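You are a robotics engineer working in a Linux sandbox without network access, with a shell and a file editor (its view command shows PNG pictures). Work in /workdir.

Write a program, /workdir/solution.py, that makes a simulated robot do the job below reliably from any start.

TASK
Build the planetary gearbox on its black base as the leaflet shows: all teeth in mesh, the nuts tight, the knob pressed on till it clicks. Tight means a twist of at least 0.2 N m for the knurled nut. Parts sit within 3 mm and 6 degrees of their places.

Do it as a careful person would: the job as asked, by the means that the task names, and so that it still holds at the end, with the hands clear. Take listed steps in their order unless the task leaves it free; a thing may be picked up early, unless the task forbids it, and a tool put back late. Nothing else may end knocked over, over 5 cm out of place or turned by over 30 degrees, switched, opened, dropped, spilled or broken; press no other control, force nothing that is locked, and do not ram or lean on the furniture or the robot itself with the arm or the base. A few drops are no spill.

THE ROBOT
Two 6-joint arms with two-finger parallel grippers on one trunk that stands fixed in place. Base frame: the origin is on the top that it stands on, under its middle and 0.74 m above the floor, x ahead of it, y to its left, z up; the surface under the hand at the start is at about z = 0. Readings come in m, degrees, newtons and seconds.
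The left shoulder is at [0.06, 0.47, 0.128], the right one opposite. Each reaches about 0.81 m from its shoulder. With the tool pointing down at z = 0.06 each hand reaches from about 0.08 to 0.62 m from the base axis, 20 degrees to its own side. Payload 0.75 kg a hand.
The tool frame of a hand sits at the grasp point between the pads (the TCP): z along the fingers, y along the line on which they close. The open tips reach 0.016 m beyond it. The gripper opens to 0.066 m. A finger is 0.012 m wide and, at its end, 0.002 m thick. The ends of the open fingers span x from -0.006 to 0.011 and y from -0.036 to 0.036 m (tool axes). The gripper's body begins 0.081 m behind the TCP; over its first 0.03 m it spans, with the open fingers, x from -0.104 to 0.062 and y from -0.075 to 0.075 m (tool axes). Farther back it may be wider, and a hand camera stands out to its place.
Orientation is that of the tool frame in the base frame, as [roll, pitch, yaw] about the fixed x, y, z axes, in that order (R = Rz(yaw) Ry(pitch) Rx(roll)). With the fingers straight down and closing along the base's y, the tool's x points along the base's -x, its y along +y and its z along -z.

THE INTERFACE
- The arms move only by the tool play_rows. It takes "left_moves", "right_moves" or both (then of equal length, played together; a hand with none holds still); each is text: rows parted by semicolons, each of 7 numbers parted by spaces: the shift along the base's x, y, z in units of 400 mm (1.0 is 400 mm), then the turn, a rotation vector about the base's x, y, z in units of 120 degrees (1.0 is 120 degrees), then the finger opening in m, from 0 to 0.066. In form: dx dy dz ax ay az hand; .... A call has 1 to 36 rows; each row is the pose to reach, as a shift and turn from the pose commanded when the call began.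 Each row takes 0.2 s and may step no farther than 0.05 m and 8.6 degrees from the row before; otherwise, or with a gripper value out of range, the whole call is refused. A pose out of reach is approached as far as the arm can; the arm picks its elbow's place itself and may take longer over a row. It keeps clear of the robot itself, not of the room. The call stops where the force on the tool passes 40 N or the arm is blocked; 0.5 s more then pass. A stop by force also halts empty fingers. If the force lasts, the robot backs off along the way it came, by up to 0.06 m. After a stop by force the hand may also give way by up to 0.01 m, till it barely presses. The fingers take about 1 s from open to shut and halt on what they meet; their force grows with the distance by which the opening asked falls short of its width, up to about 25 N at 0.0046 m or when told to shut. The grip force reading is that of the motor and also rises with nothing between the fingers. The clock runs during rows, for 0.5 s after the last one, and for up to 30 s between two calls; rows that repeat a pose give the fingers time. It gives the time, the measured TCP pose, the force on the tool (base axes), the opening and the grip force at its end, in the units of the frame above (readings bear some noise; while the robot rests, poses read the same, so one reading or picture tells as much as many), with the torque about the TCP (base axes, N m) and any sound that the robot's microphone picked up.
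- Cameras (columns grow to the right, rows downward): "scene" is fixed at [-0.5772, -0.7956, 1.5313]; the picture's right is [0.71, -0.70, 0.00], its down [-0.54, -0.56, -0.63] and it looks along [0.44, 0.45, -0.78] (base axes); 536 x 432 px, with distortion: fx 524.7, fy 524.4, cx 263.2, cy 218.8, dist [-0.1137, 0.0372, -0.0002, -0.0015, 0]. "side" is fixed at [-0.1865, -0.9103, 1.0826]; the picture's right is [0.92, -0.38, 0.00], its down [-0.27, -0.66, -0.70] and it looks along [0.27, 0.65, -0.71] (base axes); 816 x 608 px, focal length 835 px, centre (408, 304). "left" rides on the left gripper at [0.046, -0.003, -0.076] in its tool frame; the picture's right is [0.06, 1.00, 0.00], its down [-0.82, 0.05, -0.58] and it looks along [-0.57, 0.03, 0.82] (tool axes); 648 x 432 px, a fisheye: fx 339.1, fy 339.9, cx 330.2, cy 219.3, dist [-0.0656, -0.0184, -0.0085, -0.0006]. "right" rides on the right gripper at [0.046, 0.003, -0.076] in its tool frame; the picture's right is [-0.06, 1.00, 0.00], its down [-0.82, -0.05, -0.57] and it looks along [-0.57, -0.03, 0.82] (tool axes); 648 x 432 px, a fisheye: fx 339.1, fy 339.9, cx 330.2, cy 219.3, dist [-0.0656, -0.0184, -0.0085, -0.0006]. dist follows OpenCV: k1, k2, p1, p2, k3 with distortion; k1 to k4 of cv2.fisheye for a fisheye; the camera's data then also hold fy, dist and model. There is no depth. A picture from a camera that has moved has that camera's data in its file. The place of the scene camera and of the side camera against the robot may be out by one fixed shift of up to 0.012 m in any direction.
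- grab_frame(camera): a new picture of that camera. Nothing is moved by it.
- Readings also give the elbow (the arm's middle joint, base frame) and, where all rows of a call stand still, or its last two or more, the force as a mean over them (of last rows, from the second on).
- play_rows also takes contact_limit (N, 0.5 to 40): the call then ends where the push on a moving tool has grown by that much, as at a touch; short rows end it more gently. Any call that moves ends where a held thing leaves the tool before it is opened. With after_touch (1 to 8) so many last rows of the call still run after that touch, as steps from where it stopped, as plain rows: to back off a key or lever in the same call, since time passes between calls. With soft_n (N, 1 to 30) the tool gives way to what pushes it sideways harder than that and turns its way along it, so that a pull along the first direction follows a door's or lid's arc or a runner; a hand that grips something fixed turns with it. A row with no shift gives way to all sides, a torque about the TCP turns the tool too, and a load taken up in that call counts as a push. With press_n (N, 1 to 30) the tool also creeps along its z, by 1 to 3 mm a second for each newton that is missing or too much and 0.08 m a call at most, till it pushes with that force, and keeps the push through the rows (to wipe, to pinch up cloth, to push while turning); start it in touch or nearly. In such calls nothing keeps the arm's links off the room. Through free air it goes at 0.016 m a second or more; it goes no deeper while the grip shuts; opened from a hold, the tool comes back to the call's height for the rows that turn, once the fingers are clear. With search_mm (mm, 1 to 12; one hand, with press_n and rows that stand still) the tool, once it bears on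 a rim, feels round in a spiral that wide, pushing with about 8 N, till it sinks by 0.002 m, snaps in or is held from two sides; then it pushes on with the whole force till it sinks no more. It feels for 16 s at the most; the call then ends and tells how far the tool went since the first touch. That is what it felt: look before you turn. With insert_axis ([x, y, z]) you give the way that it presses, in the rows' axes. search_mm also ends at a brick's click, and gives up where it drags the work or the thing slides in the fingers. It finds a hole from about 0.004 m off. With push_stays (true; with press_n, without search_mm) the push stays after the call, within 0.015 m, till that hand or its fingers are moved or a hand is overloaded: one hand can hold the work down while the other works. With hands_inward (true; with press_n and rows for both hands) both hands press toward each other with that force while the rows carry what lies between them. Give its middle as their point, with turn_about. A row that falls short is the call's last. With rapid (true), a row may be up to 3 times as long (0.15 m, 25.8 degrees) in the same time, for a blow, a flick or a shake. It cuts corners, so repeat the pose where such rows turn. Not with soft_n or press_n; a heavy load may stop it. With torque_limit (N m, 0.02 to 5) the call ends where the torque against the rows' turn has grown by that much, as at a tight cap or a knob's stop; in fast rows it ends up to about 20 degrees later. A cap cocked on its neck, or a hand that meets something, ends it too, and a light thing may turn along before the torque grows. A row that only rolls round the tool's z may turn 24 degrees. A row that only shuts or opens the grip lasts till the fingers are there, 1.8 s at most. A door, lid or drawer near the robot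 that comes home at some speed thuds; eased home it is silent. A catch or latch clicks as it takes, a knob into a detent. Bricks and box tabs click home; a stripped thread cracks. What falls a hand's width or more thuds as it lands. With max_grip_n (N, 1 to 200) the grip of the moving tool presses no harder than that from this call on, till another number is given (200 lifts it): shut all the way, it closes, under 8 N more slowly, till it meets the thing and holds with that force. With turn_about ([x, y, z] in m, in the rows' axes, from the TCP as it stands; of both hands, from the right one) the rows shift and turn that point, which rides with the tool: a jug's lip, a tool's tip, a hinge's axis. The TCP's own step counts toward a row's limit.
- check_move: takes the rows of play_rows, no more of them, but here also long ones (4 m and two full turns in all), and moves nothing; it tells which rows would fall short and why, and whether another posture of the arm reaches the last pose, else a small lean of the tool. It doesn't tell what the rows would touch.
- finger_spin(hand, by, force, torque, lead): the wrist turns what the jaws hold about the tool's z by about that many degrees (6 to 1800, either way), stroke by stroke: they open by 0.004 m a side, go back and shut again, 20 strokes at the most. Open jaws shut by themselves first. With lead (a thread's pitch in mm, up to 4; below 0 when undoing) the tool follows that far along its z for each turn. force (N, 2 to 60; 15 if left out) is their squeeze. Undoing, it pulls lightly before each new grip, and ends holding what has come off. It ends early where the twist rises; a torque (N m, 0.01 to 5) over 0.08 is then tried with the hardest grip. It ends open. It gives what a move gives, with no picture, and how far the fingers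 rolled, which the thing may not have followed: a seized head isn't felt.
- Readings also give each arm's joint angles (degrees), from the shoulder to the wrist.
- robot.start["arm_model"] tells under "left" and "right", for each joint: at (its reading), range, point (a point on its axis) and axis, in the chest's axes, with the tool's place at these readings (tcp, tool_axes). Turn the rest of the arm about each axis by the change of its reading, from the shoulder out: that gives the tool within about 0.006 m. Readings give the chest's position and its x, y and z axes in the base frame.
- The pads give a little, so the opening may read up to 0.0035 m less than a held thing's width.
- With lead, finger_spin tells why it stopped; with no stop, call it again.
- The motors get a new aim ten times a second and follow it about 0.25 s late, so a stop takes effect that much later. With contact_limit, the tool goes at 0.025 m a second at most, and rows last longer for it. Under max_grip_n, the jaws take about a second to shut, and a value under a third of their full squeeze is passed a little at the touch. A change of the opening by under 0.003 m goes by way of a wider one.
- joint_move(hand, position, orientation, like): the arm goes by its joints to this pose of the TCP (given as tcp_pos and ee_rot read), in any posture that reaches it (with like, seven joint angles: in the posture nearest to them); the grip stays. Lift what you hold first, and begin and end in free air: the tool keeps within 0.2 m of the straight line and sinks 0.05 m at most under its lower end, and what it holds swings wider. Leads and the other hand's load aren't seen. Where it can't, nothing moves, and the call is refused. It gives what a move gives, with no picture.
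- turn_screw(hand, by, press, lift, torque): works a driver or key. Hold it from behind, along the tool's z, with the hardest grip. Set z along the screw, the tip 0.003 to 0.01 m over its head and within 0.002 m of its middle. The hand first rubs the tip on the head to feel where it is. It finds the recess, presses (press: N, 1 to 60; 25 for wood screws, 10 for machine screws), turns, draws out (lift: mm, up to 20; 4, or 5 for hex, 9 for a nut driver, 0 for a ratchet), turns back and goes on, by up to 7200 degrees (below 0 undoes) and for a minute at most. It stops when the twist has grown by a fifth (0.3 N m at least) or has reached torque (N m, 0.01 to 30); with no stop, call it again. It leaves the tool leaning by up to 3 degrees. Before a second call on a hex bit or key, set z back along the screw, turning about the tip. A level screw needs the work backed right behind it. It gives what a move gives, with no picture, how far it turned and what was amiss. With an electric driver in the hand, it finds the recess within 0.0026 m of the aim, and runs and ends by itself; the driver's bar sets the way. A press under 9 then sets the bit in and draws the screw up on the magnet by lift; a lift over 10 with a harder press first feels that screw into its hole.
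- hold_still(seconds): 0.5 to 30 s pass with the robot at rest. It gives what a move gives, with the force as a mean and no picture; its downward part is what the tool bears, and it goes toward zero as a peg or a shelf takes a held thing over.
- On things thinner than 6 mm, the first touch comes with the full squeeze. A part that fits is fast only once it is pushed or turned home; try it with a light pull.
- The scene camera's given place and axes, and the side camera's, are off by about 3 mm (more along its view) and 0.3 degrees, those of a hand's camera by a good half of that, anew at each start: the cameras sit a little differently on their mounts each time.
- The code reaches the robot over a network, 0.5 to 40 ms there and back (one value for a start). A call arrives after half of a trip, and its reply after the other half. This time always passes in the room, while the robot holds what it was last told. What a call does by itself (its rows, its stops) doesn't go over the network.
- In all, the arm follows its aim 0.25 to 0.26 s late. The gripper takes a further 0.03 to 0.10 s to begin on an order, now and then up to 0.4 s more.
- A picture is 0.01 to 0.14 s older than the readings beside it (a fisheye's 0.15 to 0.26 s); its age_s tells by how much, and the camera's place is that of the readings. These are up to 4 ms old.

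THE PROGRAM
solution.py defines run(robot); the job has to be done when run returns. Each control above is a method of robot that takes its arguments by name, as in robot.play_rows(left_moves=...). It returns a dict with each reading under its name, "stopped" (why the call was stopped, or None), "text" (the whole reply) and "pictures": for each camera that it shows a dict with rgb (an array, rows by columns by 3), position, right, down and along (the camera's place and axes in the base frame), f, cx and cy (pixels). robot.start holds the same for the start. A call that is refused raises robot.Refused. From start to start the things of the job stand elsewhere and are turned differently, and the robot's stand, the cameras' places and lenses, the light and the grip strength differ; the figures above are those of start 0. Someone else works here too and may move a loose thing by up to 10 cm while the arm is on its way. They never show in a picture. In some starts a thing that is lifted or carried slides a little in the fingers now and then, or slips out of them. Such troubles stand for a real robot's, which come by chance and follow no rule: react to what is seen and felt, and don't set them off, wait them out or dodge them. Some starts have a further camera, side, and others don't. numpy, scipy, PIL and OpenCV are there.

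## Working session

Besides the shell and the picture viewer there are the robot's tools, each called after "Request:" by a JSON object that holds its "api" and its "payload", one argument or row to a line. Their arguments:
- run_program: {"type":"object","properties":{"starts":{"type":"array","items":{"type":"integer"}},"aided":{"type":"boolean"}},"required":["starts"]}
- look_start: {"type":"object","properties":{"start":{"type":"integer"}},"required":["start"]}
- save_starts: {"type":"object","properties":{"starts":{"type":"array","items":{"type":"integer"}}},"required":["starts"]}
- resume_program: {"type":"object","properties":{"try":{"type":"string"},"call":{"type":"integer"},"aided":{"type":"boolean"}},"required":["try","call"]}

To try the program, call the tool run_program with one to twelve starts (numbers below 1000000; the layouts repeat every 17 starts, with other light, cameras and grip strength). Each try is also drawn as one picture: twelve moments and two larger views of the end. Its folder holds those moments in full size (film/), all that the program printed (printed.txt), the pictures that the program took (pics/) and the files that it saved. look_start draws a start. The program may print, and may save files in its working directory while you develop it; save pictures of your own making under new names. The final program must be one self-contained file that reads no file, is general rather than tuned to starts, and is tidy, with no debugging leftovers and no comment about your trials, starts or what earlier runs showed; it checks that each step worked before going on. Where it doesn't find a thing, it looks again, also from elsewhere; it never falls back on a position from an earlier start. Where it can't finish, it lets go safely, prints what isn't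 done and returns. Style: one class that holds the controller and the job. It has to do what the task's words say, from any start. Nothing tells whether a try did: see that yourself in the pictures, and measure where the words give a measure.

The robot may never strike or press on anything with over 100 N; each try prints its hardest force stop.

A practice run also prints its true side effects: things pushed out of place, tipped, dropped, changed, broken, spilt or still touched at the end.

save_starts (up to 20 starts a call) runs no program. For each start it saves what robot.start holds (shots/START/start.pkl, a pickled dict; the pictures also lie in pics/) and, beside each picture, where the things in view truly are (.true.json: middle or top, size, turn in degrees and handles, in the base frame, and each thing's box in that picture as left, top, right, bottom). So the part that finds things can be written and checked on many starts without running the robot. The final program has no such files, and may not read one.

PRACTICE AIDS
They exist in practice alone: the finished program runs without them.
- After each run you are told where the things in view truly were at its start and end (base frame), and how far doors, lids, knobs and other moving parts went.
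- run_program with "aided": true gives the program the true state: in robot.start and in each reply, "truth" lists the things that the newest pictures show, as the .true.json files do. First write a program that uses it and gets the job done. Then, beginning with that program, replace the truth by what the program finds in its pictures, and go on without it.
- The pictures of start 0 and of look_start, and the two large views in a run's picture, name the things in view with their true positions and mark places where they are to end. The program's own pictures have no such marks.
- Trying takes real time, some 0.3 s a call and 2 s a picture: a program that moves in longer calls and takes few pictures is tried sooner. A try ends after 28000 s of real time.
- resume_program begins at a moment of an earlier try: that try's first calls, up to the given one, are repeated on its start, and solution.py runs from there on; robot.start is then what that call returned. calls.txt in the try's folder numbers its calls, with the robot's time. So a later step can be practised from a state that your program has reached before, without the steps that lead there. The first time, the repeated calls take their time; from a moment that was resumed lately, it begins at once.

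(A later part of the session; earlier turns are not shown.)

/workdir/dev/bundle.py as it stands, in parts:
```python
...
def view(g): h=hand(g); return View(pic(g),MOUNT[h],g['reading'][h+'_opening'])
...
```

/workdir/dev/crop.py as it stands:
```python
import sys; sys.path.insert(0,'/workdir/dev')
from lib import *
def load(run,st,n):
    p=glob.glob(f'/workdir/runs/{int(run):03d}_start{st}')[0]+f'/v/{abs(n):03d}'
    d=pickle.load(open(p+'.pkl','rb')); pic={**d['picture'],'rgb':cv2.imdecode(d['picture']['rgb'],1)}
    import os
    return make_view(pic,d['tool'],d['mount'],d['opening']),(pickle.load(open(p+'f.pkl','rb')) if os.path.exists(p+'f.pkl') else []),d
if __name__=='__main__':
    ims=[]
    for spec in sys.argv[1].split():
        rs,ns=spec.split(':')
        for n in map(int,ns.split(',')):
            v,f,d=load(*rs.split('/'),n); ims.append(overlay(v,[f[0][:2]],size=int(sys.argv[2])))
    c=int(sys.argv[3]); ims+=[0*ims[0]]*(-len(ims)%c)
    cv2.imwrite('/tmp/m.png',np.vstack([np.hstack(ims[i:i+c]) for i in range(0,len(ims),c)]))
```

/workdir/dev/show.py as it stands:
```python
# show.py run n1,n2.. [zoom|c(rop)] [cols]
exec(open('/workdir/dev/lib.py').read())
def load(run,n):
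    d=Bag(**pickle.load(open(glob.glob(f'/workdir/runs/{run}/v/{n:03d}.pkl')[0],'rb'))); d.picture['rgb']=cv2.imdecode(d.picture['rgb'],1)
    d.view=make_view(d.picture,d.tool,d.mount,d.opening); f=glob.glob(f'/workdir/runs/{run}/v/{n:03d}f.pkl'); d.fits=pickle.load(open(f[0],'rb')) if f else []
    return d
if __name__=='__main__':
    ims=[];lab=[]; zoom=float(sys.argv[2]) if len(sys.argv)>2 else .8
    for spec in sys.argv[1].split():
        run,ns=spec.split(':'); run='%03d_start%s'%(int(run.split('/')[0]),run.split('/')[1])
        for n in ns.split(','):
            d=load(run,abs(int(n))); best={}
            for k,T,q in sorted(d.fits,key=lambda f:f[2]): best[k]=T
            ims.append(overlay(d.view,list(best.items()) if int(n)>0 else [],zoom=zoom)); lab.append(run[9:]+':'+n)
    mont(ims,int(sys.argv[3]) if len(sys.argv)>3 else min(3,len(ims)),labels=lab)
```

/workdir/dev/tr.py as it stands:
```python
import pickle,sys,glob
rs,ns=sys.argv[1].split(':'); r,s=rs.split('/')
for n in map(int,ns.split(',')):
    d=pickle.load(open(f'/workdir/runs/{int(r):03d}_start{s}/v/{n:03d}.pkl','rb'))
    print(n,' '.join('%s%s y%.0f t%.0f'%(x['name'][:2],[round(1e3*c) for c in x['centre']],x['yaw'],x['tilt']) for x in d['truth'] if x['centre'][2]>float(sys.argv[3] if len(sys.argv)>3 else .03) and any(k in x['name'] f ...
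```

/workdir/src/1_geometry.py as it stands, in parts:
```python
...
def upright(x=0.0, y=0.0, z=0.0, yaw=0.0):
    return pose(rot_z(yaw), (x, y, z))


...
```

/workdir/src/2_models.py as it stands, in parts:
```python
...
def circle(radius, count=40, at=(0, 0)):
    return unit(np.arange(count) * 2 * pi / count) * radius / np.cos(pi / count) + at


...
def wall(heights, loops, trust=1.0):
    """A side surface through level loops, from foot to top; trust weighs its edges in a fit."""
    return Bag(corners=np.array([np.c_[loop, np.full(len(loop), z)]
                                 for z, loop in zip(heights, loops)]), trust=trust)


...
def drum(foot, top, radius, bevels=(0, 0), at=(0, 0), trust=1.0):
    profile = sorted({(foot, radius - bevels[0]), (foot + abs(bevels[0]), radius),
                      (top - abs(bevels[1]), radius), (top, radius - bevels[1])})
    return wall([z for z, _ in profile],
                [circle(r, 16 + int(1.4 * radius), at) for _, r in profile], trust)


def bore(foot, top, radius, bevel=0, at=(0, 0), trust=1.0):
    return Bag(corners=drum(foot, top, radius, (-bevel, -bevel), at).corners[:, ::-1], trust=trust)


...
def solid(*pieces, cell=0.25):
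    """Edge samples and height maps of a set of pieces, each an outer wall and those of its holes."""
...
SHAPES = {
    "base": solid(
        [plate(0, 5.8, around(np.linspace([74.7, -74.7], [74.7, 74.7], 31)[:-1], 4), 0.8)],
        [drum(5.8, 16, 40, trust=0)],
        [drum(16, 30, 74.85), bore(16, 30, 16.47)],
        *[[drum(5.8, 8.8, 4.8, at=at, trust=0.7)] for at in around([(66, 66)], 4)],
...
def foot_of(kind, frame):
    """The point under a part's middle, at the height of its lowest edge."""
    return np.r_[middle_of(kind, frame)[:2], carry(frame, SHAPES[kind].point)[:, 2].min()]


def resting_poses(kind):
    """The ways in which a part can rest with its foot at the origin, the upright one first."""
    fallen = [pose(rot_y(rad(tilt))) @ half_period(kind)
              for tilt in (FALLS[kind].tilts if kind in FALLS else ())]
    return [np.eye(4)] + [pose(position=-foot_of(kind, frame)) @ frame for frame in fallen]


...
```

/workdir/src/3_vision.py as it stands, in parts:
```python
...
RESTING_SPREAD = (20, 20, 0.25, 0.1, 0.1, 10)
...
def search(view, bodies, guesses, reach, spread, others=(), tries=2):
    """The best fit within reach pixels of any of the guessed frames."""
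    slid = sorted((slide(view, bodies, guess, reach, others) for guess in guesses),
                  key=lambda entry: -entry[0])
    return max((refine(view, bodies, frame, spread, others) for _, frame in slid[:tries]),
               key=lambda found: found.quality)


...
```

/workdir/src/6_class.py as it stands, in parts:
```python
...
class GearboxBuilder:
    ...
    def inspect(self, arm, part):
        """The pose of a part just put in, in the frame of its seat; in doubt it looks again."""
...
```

```bash
cd /workdir; cat > dev/drops.sh <<'E'
#!/bin/bash
awk '/DROP/{p=1} /^ fit_part/{p=0} p' $1/dev.txt | grep -E "DROP|=plan|=look_on|sight_loose|INT|=inspect|open_place|=hunt|passed its|=fingers" | sed -E 's/^ +//; s/ q \[[^]]*\]//; s/r\[[^]]*\]//; s/!! play_rows.*passed.*/STOP/; s/N \[.*//; s/=inspect.* (#[0-9]+ q[0-9.]+).*/=ins \1/' | tr '\n' ';' | sed -E 's/DROP/\nDROP/g; s/=plan/\n  /g; s/=sight_loose//g'; echo
E
chmod +x dev/drops.sh; for s in 8 13 5; do echo "== $s"; dev/drops.sh runs/025_start$s; done
```

```text
== 8

DROP sun 26 [1.1 3.6];!!INT fingers 572.5 the sun is not between the fingers;=ins #83 q0.28;=look_on_gearbox[9] ('#87', ['q0.56 [359.2 -22.7 54.6] t180'], [([0.341, -0.061, 0.075], -25.0, 90)]);=look_on_gearbox[9] ('#110', ['q0.60 [358.2 -22.0 54.3] t179'], [([0.341, -0.061, 0.075], -25.0, 90)]);=hunt[71] co kn nu? nu? nu? su@179;=look_on_gearbox[9] ('#133', ['q0.66 [357.0 -29.2 62.9] t176'], [([0.341, -0.061, 0.075], -25.0, 90)]);=hunt[71] co kn nu? nu? nu? su@176;
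   right cost 200 from [358.8 -29.3] lean -160 tilt176 False; #134 q0.44/268 [0.7 6.4 -8.0] z29.1 tilt179; #135 q0.26/132 [0.4 0.5 -0.8] z28.1 tilt176;!!INT pick 839.0 the sun is not where it was;=look_on_gearbox[9] ('#139', ['q0.53 [338.2 -59.5 79.5] t89'], [([0.341, -0.061, 0.075], -25.0, 92)]);
   right cost 23 from [348.9 -36.2] lean -80 tilt89 False; #140 q0.47/329 [1.6 1.3 -1.2] z61.4 tilt89; #141 q0.54/371 [-0.3 -0.5 0.4] z61.8 tilt89;=fingers[1] 1.5 -> 10.9 26.7;=look_on_gearbox[9] ('#146', ['q0.60 [356.6 -21.9 54.7] t179'], [([0.342, -0.058, 0.089], -32.0, 41)]);=look_on_gearbox[9] ('#169', ['q0.70 [362.1 -72.3 52.5] t178'], [([0.342, -0.058, 0.089], -32.0, 41)]);=hunt[71] co kn nu? nu? nu? su@178;=look_on_gearbox[9] ('#192', ['q0.59 [357.9 -22.8 54.9] t180'], [([0.342, -0.058, 0.089], -32.0, 41)]);=hunt[71] co kn nu? nu? nu? su@180;=look_on_gearbox[9] ('#215', ['q0.62 [356.0 -22.7 56.1] t179'], [([0.342, -0.058, 0.089], -32.0, 41)]);=hunt[71] co kn nu? nu? nu? su@179;!!INT fit_part 1214.0 no sun is to be found within reach;
== 13

DROP sun 5 [2.8 -1.1];!!INT fingers 633.4 the sun is not between the fingers;=ins #87 q0.28;=look_on_gearbox[9] ('#91', ['q0.70 [361.2 -81.7 52.5] t177'], [([0.351, -0.057, 0.094], 71.0, 23)]);=look_on_gearbox[9] ('#114', ['q0.72 [361.0 -83.2 53.8] t179'], [([0.351, -0.057, 0.094], 71.0, 23)]);=hunt[71] co kn nu nu nu? su@179;=look_on_gearbox[9] ('#137', ['q0.73 [361.1 -81.0 51.4] t176'], [([0.351, -0.057, 0.094], 71.0, 23)]);=hunt[71] co kn nu nu nu? su@176;=look_on_gearbox[9] ('#160', ['q0.72 [361.7 -81.7 51.9] t177'], [([0.351, -0.057, 0.094], 71.0, 23)]);=hunt[71] co kn nu nu nu su@177;!!INT fit_part 970.6 no sun is to be found within reach;
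== 5

DROP middle carrier 41 [-3.4 -0.8];!!INT fingers 395.6 the middle carrier is not between the fingers;=ins #54 q0.23;=look_on_gearbox[9] ('#58', ['q0.49 [353.4 -55.8 65.7] t26'], [([0.356, -0.045, 0.063], 59.0, 28)]);
   right cost 3 from [345.0 -55.2] lean 5 tilt26 False; #59 q0.44/301 [-2.5 0.9 3.5] z44.2 tilt27; #60 q0.46/326 [-0.0 0.3 1.0] z44.8 tilt29;=fingers[1] 6.0 -> 16.7 32.6;=open_place [528.6 -527.2 31.5] lean 4;
   right cost 3 from [556.4 -530.3] lean 0 tilt0 True; #63 q0.55/550 [0.1 0.8 0.6] z0.6 tilt0; #64 q0.56/709 [0.0 0.2 0.3] z0.9 tilt0;=fingers[1] 42.5 -> 51.9 30.9;=ins #69 q0.55;
DROP ring 13 [-1.9 -0.6];!!INT fingers 638.3 the ring is not between the fingers;=ins #94 q0.50;
DROP planet 6 [-0.2 5.3];!!INT fingers 678.0 the planet is not between the fingers;=ins #102 q0.31;=look_on_gearbox[9] ('#106', ['q0.52 [331.7 -35.1 72.1] t80'], [([0.332, -0.03, 0.067], -57.0, 81), ([0.364, -0.076, 0.045], 161.0, 0), ([0.362, -0.024, 0.045], 42.0, 0), ([0.318, -0.052, 0.045], 67.0, 0)]);
   right cost 66 from [337.1 -29.3] lean -55 tilt80 False; #107 q0.56/398 [-1.6 1.1 1.2] z55.2 tilt78; #108 q0.55/439 [0.4 0.1 -0.6] z54.6 tilt79;=fingers[1] 23.0 -> 24.3 5.4;!!INT pick 758.9 the planet is not between the fingers;=fingers[1] 29.3 -> 27.7 0.0;=fingers[1] 27.5 -> 28.9 0.0;=fingers[1] 29.3 -> 33.5 19.4;=look_on_gearbox[9] ('#112', ['q0.59 [327.3 -39.4 72.6] t113'], [([0.327, -0.035, 0.068], -61.0, 68), ([0.366, -0.075, 0.045], 151.0, 0), ([0.36, -0.023, 0.045], 34.0, 0), ([0.318, -0.055, 0.045], 56.0, 0)]);
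   right cost 75 from [331.7 -33.5] lean -60 tilt67 False; #113 q0.57/411 [-1.0 1.2 1.4] z55.4 tilt67; #114 q0.59/479 [0.1 0.0 -0.5] z54.9 tilt68;STOP;STOP;!!INT settle 823.5 the right hand does not get to its place;
   right cost 91 from [330.8 -32.3] lean -40 tilt68 False; #116 q0.56/402 [-0.9 -0.1 -0.5] z54.4 tilt69; #117 q0.57/422 [-0.0 0.1 -0.5] z53.8 tilt69;STOP;STOP;!!INT settle 853.9 the right hand does not get to its place;
   right cost 121 from [329.9 -32.2] lean -65 tilt69 False; #119 q0.56/393 [0.5 0.1 1.3] z55.1 tilt69; #120 q0.55/417 [-0.0 0.1 -0.6] z54.5 tilt69;STOP;STOP;!!INT pick 882.7 the planet is not between the fingers;=look_on_gearbox[9] ('#124', ['q0.53 [327.9 -40.9 73.4] t66'], [([0.327, -0.034, 0.067], -55.0, 69), ([0.367, -0.073, 0.045], 146.0, 0), ([0.36, -0.023, 0.045], 33.0, 0), ([0.319, -0.055, 0.045], 54.0, 0)]);
   left cost 86 from [332.1 -35.0] lean -80 tilt66 False; #125 q0.59/392 [3.1 3.7 -3.3] z51.7 tilt66; #126 q0.58/433 [0.4 0.3 -0.4] z51.2 tilt67;STOP;STOP;!!INT settle 951.8 the left hand does not get to its place;
   left cost 147 from [335.7 -30.9] lean 80 tilt67 False; #128 q0.61/280 [1.4 -0.5 0.7] z51.6 tilt69; #129 q0.57/255 [-0.1 -0.1 -0.0] z51.6 tilt69;STOP;STOP;!!INT settle 991.4 the left hand does not get to its place;!!INT fit_part 1004.5 the planet could not be put in;
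```

```bash
cd /workdir && for s in 14 7 2; do echo "== $s"; dev/drops.sh runs/025_start$s | sed -E 's/, \(\[[0-9.]*, -?[0-9.]*, 0.0(45|67)\], -?[0-9.]*, 0\)//g; s/!!INT fingers[^;]*;//' | cut -c1-420; done; python dev/show.py "25/5:108,114 25/8:141,142,143 25/13:-85" 0.8 3
```

```text
== 14

DROP nut 9 [-4.0 -0.5];=ins #96 q0.26;=look_on_gearbox[9] ('#100', ['q0.50 [323.3 -26.5 85.0] t63'], []);
   right cost 60 from [323.1 -33.2] lean 70 tilt63 False; #101 q0.52/89 [8.1 -1.7 6.0] z78.3 tilt67; #102 q0.51/89 [0.9 -1.9 -2.2] z75.8 tilt68;!!INT pick 774.7 the nut is not between the fingers;=look_on_gearbox[9] ('#106', [], []);
   right cost 1 from [441.6 -294.7] lean 0 tilt0 True; #107 q0.53/154 [0.1 -0.1 0.3] z0.3 tilt0; #108 q0.58/215 [-0.1 0.1 0.9] z1.2 tilt0;=fingers[1] 16.0 -> 24.7 29.3;=ins #113 q0.55;=ins #124 q0.54;
DROP nut 11 [1.5 -0.5];=ins #132 q0.14;=look_on_gearbox[9] ('#136', [], [([0.265, -0.056, 0.092], -63.0, 0)]);=hunt[62] kn nu nu@180 nu@90?;
   right cost 5 from [68.6 -222.8] lean 8 tilt0 True; #157 q0.55/162 [1.3 1.0 15.9] z-0.1 tilt180;!!INT pick 1210.1 the nut has moved;
   right cost 121 from [69.8 -221.7] lean 140 tilt180 False; #159 q0.44/125 [-0.4 -0.2 -0.2] z-0.3 tilt180; #160 q0.45/172 [-0.1 0.1 -0.4] z-0.8 tilt180;=fingers[1] 16.0 -> 24.8 29.3;=open_place [532.3 -499.1 26.3] lean 140;
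   left cost 133 from [477.3 58.5] lean -155 tilt180 False; #163 q0.41/119 [-2.0 0.5 -16.2] z-0.2 tilt0;!!INT pick 1277.9 the nut has moved;
   left cost 11 from [475.3 59.0] lean -8 tilt0 True; #165 q0.55/162 [1.1 -0.3 16.0] z-0.2 tilt180;!!INT pick 1295.1 the nut has moved;
   left cost 133 from [476.4 58.7] lean 140 tilt180 False; #167 q0.48/144 [0.6 0.1 -16.2] z-0.5 tilt0;!!INT pick 1319.4 the nut has moved;
   left cost 18 from [477.0 58.8] lean 16 tilt0 True; #169 q0.53/146 [-1.0 0.6 -0.0] z-0.5 tilt0; #170 q0.37/126 [0.2 -0.2 -0.4] z-0.8 tilt0;=fingers[1] 16.0 -> 22.8 32.5;=ins #179 q0.18;!!INT fit_part 1433.1 the nut could not be put in;
== 7

DROP planet 14 [-2.3 2.9];=ins #62 q0.35;=look_on_gearbox[10] ('#66', ['q0.63 [335.3 -18.2 74.1] t100'], [([0.341, -0.023, 0.069], -128.0, 100)]);
   right cost 45 from [328.8 -13.9] lean -55 tilt80 False; #67 q0.53/380 [2.8 2.1 -0.4] z55.8 tilt81; #68 q0.55/443 [0.1 -0.8 -0.5] z55.3 tilt80;STOP;STOP;!!INT settle 522.8 the right hand does not get to its place;
   right cost 55 from [331.6 -12.6] lean 60 tilt80 False; #70 q0.52/313 [-2.1 1.3 0.1] z55.3 tilt81; #71 q0.51/345 [0.1 0.2 1.1] z56.4 tilt82;STOP;STOP;!!INT settle 562.6 the right hand does not get to its place;
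   right cost 63 from [329.7 -11.1] lean -80 tilt82 False; #73 q0.54/374 [0.8 -0.9 -0.7] z55.6 tilt81; #74 q0.56/397 [-0.2 -0.0 -1.0] z54.7 tilt80;STOP;STOP;!!INT settle 598.2 the right hand does not get to its place;
   right cost 77 from [330.3 -12.0] lean 80 tilt80 False; #76 q0.66/255 [-0.8 0.5 -0.9] z53.8 tilt81; #77 q0.66/312 [-0.0 -0.1 0.6] z54.4 tilt81;STOP;=fingers[1] 23.0 -> 29.1 29.0;=open_place [530.9 -514.9 34.1] lean 75;
   right cost 8 from [527.1 -513.8] lean 0 tilt0 True; #80 q0.57/399 [-0.3 -0.2 1.0] z1.1 tilt0; #81 q0.58/527 [-0.4 0.1 1.2] z2.3 tilt0;=fingers[1] 23.0 -> 32.5 27.2;=ins #86 q0.62;
DROP planet 27 [-3.2 2.9];=ins #94 q0.30;=look_on_gearbox[10] ('#98', ['q0.55 [337.9 -40.3 80.2] t90'], [([0.356, -0.078, 0.067], -75.0, 180), ([0.344, -0.046, 0.076], -84.0, 90)]);
   left cost 30 from [345.8 -39.2] lean 65 tilt90 False; #99 q0.68/251 [1.5 0.9 -1.9] z61.3 tilt90; #100 q0.64/256 [-0.0 -0.1 0.1] z61.4 tilt90;=fingers[1] 23.0 -> 32.3 27.2;=open_place [525.6 488.7 26.4] lean 65;
   left cost 17 from [525.4 487.6] lean -16 tilt0 True; #103 q0.64/440 [1.0 0.1 -0.3] z-0.3 tilt0; #104 q0.66/579 [0.2 -0.2 -0.6] z-0.9 tilt0;=fingers[1] 23.0 -> 32.4 28.0;=ins #109 q0.71;
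DROP planet 19 [0.3 -1.1];=ins #114 q0.57;
DROP sun 31 [0.0 -2.2];=ins #122 q0.30;=look_on_gearbox[9] ('#126', ['q0.57 [342.1 -35.7 96.0] t26'], [([0.348, -0.041, 0.092], -115.0, 29)]);
   left cost 5 from [344.1 -46.9] lean -5 tilt26 False; #127 q0.57/471 [0.6 1.2 -1.0] z63.6 tilt29; #128 q0.59/516 [0.4 -0.4 -1.0] z62.5 tilt30;=fingers[1] 1.5 -> 10.8 24.7;=open_place [146.1 -27.5 41.2] lean -5;
   right cost 1 from [144.9 -21.7] lean 0 tilt0 True; #131 q0.48/383 [-0.8 1.5 0.2] z0.2 tilt0; #132 q0.46/490 [0.1 -0.1 0.4] z0.6 tilt0;=fingers[1] 1.5 -> 10.7 26.0;=ins #138 q0.48;
DROP cover 10 [0.9 -1.4];=ins #143 q0.73;
== 2

DROP bush 10 [-7.8 -3.0];=ins #12 q0.29;=look_on_gearbox[9] ('#16', ['q0.57 [351.7 -48.2 37.3] t27'], [([0.349, -0.05, 0.033], 5.0, 26)]);
   right cost 6 from [349.2 -50.9] lean 40 tilt27 False; #17 q0.56/330 [0.8 -1.7 0.5] z23.6 tilt28; #18 q0.52/314 [0.3 0.4 -1.2] z22.6 tilt27;=fingers[1] 22.0 -> 38.8 32.8;=open_place [145.2 -41.0 25.4] lean 39;
   right cost 3 from [138.9 -34.9] lean 0 tilt0 True; #21 q0.69/407 [0.5 -0.4 0.2] z0.0 tilt0; #22 q0.56/385 [-0.1 -0.1 0.8] z0.8 tilt0;=fingers[1] 30.0 -> 39.0 30.4;=ins #27 q0.82;
DROP output carrier 70 [-2.8 -0.0];=ins #35 q0.06;=look_on_gearbox[9] ('#39', ['q0.50 [392.3 -88.2 49.5] t167'], [([0.388, -0.083, 0.047], 98.0, 0)]);
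   right cost 59 from [388.5 -88.6] lean 135 tilt167 False; #40 q0.54/391 [7.6 -0.8 0.9] z29.7 tilt175;!!INT pick 368.1 the output carrier has moved;
   right cost 59 from [396.1 -89.4] lean 130 tilt175 False; #42 q0.55/336 [-0.9 -1.5 0.4] z32.7 tilt179; #43 q0.50/335 [0.1 0.1 -0.8] z31.8 tilt179;=fingers[1] 6.0 -> 14.7 29.3;=open_place [107.6 -116.1 19.2] lean 130;
   right cost 3 from [134.6 -104.0] lean 10 tilt46 False; #46 q0.54/414 [0.2 -0.1 0.5] z0.6 tilt46; #47 q0.53/446 [0.2 -0.2 0.9] z1.5 tilt46;=fingers[1] 6.0 -> 16.5 33.1;=open_place [251.9 -524.3 29.3] lean 10;
   right cost 4 from [282.6 -531.9] lean 0 tilt0 True; #50 q0.48/453 [-1.1 -0.7 1.8] z2.0 tilt0; #51 q0.51/583 [-0.6 -0.3 0.8] z2.7 tilt0;=fingers[1] 42.5 -> 52.1 29.8;=ins #56 q0.64;
DROP ring 9 [-3.6 1.9];=ins #64 q0.14;=look_on_gearbox[9] ('#68', ['q0.54 [347.2 -45.8 110.8] t1'], [([0.354, -0.049, 0.11], -90.0, 0)]);
   right cost 46 from [347.3 -45.9] lean 0 tilt1 True; #69 q0.53/967 [1.6 -1.5 1.0] z99.3 tilt0; #70 q0.54/1040 [0.1 -0.3 0.1] z99.6 tilt0;=fingers[1] 3.3 -> 12.4 27.4;=ins #74 q0.54;
DROP planet 23 [-2.7 2.1];=ins #82 q0.24;=look_on_gearbox[9] ('#86', ['q0.52 [330.8 -31.8 55.1] t89'], [([0.328, -0.031, 0.047], 3.0, 90)]);
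   right cost 28 from [330.3 -23.8] lean 40 tilt89 False; #87 q0.55/351 [3.9 -0.5 -2.0] z36.1 tilt90; #88 q0.51/360 [0.2 -0.5 -0.0] z36.0 tilt90;STOP;=fingers[1] 23.0 -> 31.6 30.1;=open_place [554.2 -538.5 22.3] lean 39;
   right cost 5 from [567.6 -531.0] lean 0 tilt0 True; #91 q0.51/388 [-1.4 -0.7 1.4] z1.6 tilt0; #92 q0.56/525 [-0.6 -0.2 2.5] z4.0 tilt0;=fingers[1] 23.0 -> 32.2 31.2;=ins #97 q0.69;
DROP planet 35 [-1.3 0.8];=ins #105 q0.21;=look_on_gearbox[9] ('#109', ['q0.60 [339.7 -70.3 53.6] t88'], [([0.338, -0.072, 0.047], 46.0, 90), ([0.318, -0.052, 0.045], 101.0, 180)]);
   right cost 93 from [333.9 -64.9] lean -70 tilt92 False; #110 q0.51/348 [4.5 -2.6 -1.8] z35.0 tilt89; #111 q0.45/338 [-0.0 0.1 0.1] z35.1 tilt90;STOP;STOP;!!INT settle 926.2 the right hand does not get to its place;
   right cost 92 from [350.1 -78.3] lean -90 tilt90 False; #113 q0.56/389 [-3.9 0.9 0.7] z35.9 tilt89; #114 q0.50/333 [-0.2 -0.3 -0.2] z35.7 tilt89;STOP;STOP;!!INT settle 962.1 the right hand does not get to its place;
   left cost 39 from [346.1 -77.7] lean -65 tilt89 False; #116 q0.59/361 [-3.8 0.1 -2.7] z33.1 tilt90; #117 q0.56/355 [0.2 -0.2 -0.5] z32.4 tilt91;=fingers[1] 23.0 -> 31.7 27.5;=open_place [47.2 218.5 29.5] lean -68;
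   right cost 9 from [221.1 -195.4] lean 0 tilt0 True; #120 q0.52/380 [1.2 -1.5 1.3] z1.3 tilt0; #121 q0.52/474 [0.2 -0.5 2.0] z3.3 tilt0;=fingers[1] 23.0 -> 32.0 30.4;=ins #126 q0.67;
DROP planet 7 [2.4 -1.5];=ins #134 q0.29;=look_on_gearbox[10] ('#138', ['q0.60 [363.3 -72.5 59.5] t42'], [([0.36, -0.073, 0.055], -25.0, 45), ([0.318, -0.046, 0.045], 119.0, 180)]);
   right cost 7 from [362.1 -77.7] lean 40 tilt42 False; #139 q0.52/355 [1.1 -0.4 1.3] z43.4 tilt43; #140 q0.53/407 [0.1 -0.2 -0.7] z42.7 tilt44;=fingers[1] 23.0 -> 32.2 31.0;=open_place [559.8 -534.5 21.6] lean 37;
   right cost 12 from [567.5 -528.3] lean -8 tilt0 True; #143 q0.51/367 [-1.1 -0.6 1.1] z1.3 tilt0; #144 q0.58/531 [-0.8 -0.0 2.5] z3.7 tilt0;=fingers[1] 23.0 -> 32.4 30.7;=ins #149 q0.63;
```

View /tmp/m.png

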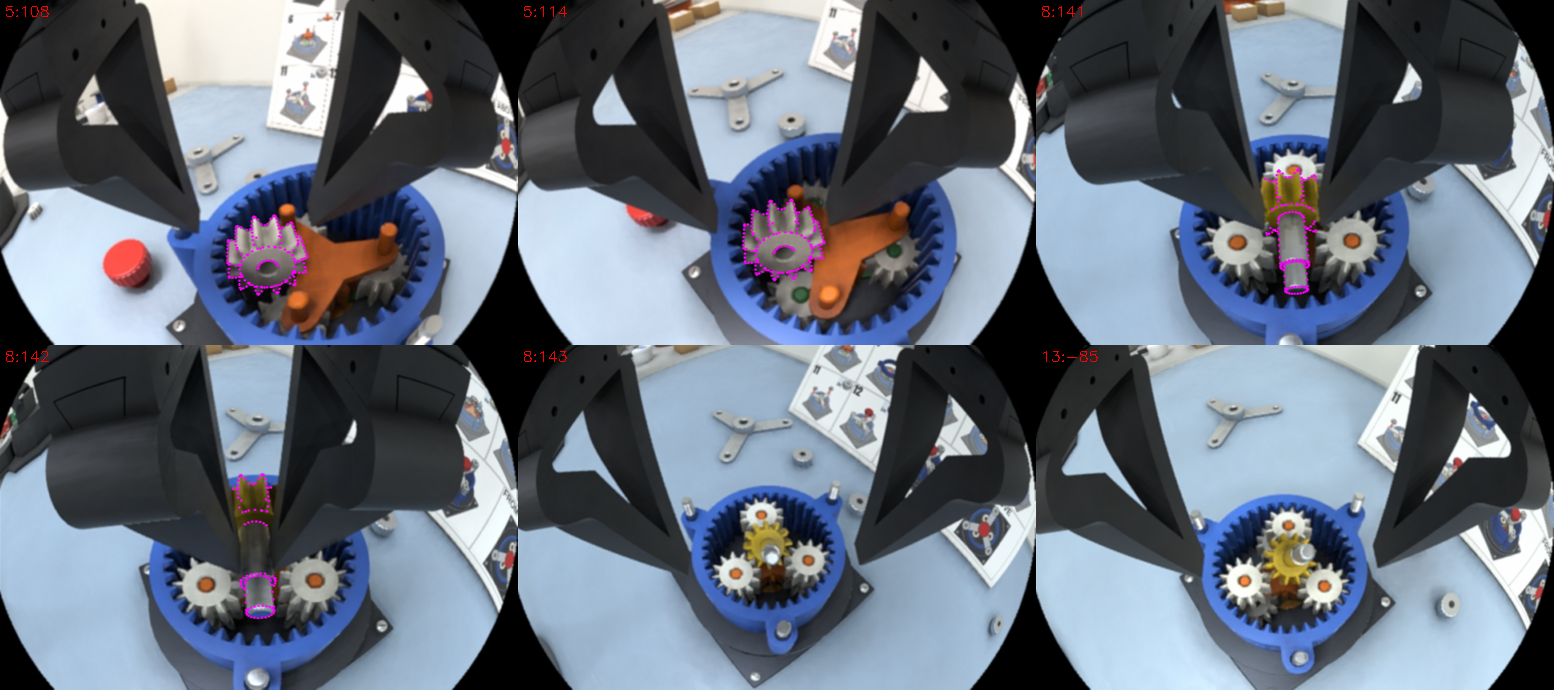

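```bash
cd /workdir && python dev/crop.py "25/14:101,102,157,159,163,165,167,169,170,171" 260 5; python dev/tr.py 25/14:100,163,169,179 nut 0
```

```text
100 kn[71, -221, 8] y46 t180 kn[440, -212, 8] y178 t0 kn[443, -287, 8] y18 t0
163 kn[543, -490, 12] y-136 t90 kn[473, 64, 8] y128 t180 kn[265, -56, 92] y-63 t0
169 kn[543, -490, 12] y-136 t90 kn[473, 64, 8] y128 t180 kn[265, -56, 92] y-63 t0
179 kn[543, -490, 12] y-136 t90 kn[238, 103, 8] y-7 t0 kn[265, -56, 92] y-63 t0
```

View /tmp/m.png

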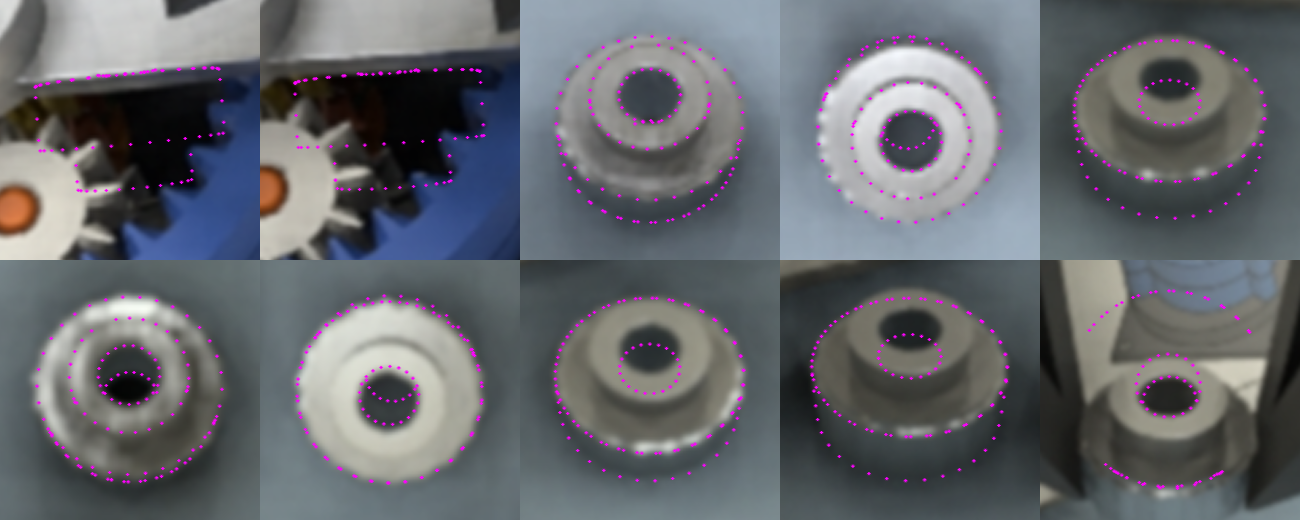

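```bash
cd /workdir/dev && cat > t_flip.py <<'E'
from show import *
import re
R={0:[],180:[]}
for run in sorted(glob.glob('/workdir/runs/02[0135]_*')+glob.glob('/workdir/runs/019_*')):
    for l in open(run+'/dev.txt'):
        m=re.search(r'=sight_loose #(\d+) q0.[3-9]',l)
        if not m: continue
        n=int(m[1]); f=pickle.load(open(f'{run}/v/{n:03d}f.pkl','rb'))
        if f[0][0]!='nut': continue
        d=load(run.split('/')[-1],n); T=f[0][1]
        tr=[x for x in d.truth if 'nut' in x['name'] and norm(x['centre']-T[:3,3])<.03]
        if not tr or tr[0]['tilt'] not in R: continue
        T=min([p.pose for p in d.loose],key=lambda p:norm((p-T)[:3,3]))
        out=[]
        for rest in resting_poses('nut')[::3]:
            f=search(d.view,[('nut',rest)],[upright(*foot_of('nut',T))],40 if d.view.eye[2,3]>.12 else 12,RESTING_SPREAD,tries=3); out+=[f.quality,f.support]
        R[tr[0]['tilt']].append(out+[d.view.eye[2,3]])
        if '025' in run and tr[0]['tilt']: print(n,np.array(out))
for t,r in R.items():
    r=np.array(r)
    for far in (1,0):
        s=r[(r[:,4]>.12)==far]; print(t,far,len(s),'dq',np.percentile(s[:,2]-s[:,0],[0,10,50,90,100]),'q180',np.percentile(s[:,2],[0,10,50,90,100]))
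E
python t_flip.py
```

```text
Traceback (most recent call last):
  File "/workdir/dev/t_flip.py", line 11, in <module>
    tr=[x for x in d.truth if 'nut' in x['name'] and norm(x['centre']-T[:3,3])<.03]
                   ^^^^^^^
TypeError: 'NoneType' object is not iterable
```

```bash
cd /workdir/dev && sed -i 's/for x in d.truth if/for x in d.truth or [] if/' t_flip.py && python t_flip.py
```

```text
157 [  0.29  84.04   0.55 162.22]
159 [  0.38 111.71   0.43 120.78]
160 [  0.33 134.33   0.45 172.42]
163 [  0.42 118.63   0.35  94.07]
165 [  0.38 111.29   0.54 154.43]
167 [  0.48 143.89   0.45 129.59]
169 [  0.53 145.     0.38 103.97]
170 [  0.38 126.81   0.27  84.54]
0 1 41 dq [-0.41 -0.38 -0.27 -0.2  -0.14] q180 [0.2  0.27 0.3  0.33 0.34]
0 0 55 dq [-0.47 -0.4  -0.31 -0.21 -0.17] q180 [0.1  0.17 0.26 0.29 0.31]
180 1 20 dq [-0.15  0.04  0.14  0.24  0.26] q180 [0.38 0.45 0.49 0.54 0.57]
180 0 12 dq [-0.1  -0.06  0.05  0.12  0.23] q180 [0.27 0.35 0.44 0.47 0.48]
```

```bash
cd /workdir/dev && cat > t_nutmodel.py <<'E'
from show import *
import re, show
C={0:[],180:[]}
for run in sorted(glob.glob('/workdir/runs/02[0135]_*')):
    for l in open(run+'/dev.txt'):
        m=re.search(r'=sight_loose #(\d+) q0.[3-9]',l)
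        if not m: continue
        n=int(m[1]); f=pickle.load(open(f'{run}/v/{n:03d}f.pkl','rb'))
        if f[0][0]!='nut': continue
        d=load(run.split('/')[-1],n); T=f[0][1]
        tr=[x for x in d.truth or [] if 'nut' in x['name'] and norm(x['centre']-T[:3,3])<.03]
        if not tr or tr[0]['tilt'] not in C: continue
        T=min([p.pose for p in d.loose],key=lambda p:norm((p-T)[:3,3]))
        C[tr[0]['tilt']].append((d.view,upright(*foot_of('nut',T))))
def test(rb=7.9,hb=6,tb=.6,tl=0,tt=.5,tk=.3,rk=12.8,H=15,rc=12.6):
    SHAPES['nut']=solid([drum(0, hb+1, rb, trust=tb), bore(0, hb+1, 5, trust=0)],
        [drum(hb, H, rk, trust=tk), bore(0, 16, 4.06)],
        [wall((H-1, H), (circle(6, 34), circle(rk, 34)), tt), bore(H-1, H, 5, trust=0)],
        [wall((hb-.2, hb+1), (circle(rc, 34), circle(6, 34)), tl), bore(hb, hb+1, 5, trust=0)])
    Q={t:np.array([[search(v,[('nut',rest)],[L],40 if v.eye[2,3]>.12 else 12,RESTING_SPREAD).quality for rest in resting_poses('nut')[::3]] for v,L in c[::1 if t else 2]]) for t,c in C.items()}
    return ' | '.join('%d own %s margin %s'%(t,np.percentile(q[:,t//180],[0,50]),np.percentile(q[:,t//180]-q[:,1-t//180],[0,10,50])) for t,q in Q.items())
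for k in eval(sys.argv[1]): print(k,test(**k),flush=True)
E
python t_nutmodel.py "[{},dict(hb=5.3),dict(hb=6.7),dict(hb=7.4),dict(rb=7.6),dict(rb=8.2),dict(tl=.5),dict(tl=.5,hb=6.7),dict(tl=.5,hb=7.4),dict(tt=.2),dict(tt=0)]"
```

```text
{} 0 own [0.36 0.58] margin [0.14 0.2  0.28] | 180 own [0.28 0.46] margin [-0.15 -0.03  0.12]
{'hb': 5.3} 0 own [0.35 0.58] margin [0.14 0.19 0.27] | 180 own [0.33 0.46] margin [-0.14 -0.01  0.11]
{'hb': 6.7} 0 own [0.35 0.57] margin [0.13 0.19 0.28] | 180 own [0.3  0.46] margin [-0.15 -0.05  0.12]
{'hb': 7.4} 0 own [0.34 0.57] margin [0.13 0.19 0.28] | 180 own [0.3  0.46] margin [-0.16 -0.07  0.1 ]
{'rb': 7.6} 0 own [0.36 0.58] margin [0.14 0.2  0.28] | 180 own [0.2  0.41] margin [-0.22 -0.06  0.06]
{'rb': 8.2} 0 own [0.36 0.58] margin [0.14 0.21 0.29] | 180 own [0.34 0.48] margin [-0.11 -0.03  0.13]
{'tl': 0.5} 0 own [0.36 0.58] margin [0.14 0.21 0.28] | 180 own [0.27 0.46] margin [-0.15 -0.04  0.12]
{'tl': 0.5, 'hb': 6.7} 0 own [0.35 0.57] margin [0.14 0.2  0.29] | 180 own [0.3  0.46] margin [-0.15 -0.05  0.12]
{'tl': 0.5, 'hb': 7.4} 0 own [0.34 0.57] margin [0.14 0.2  0.28] | 180 own [0.3  0.46] margin [-0.15 -0.06  0.1 ]
{'tt': 0.2} 0 own [0.37 0.58] margin [0.13 0.19 0.25] | 180 own [0.29 0.47] margin [-0.    0.02  0.09]
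{'tt': 0} 0 own [0.36 0.58] margin [0.15 0.19 0.25] | 180 own [0.31 0.48] margin [-0.05 -0.03  0.04]
```

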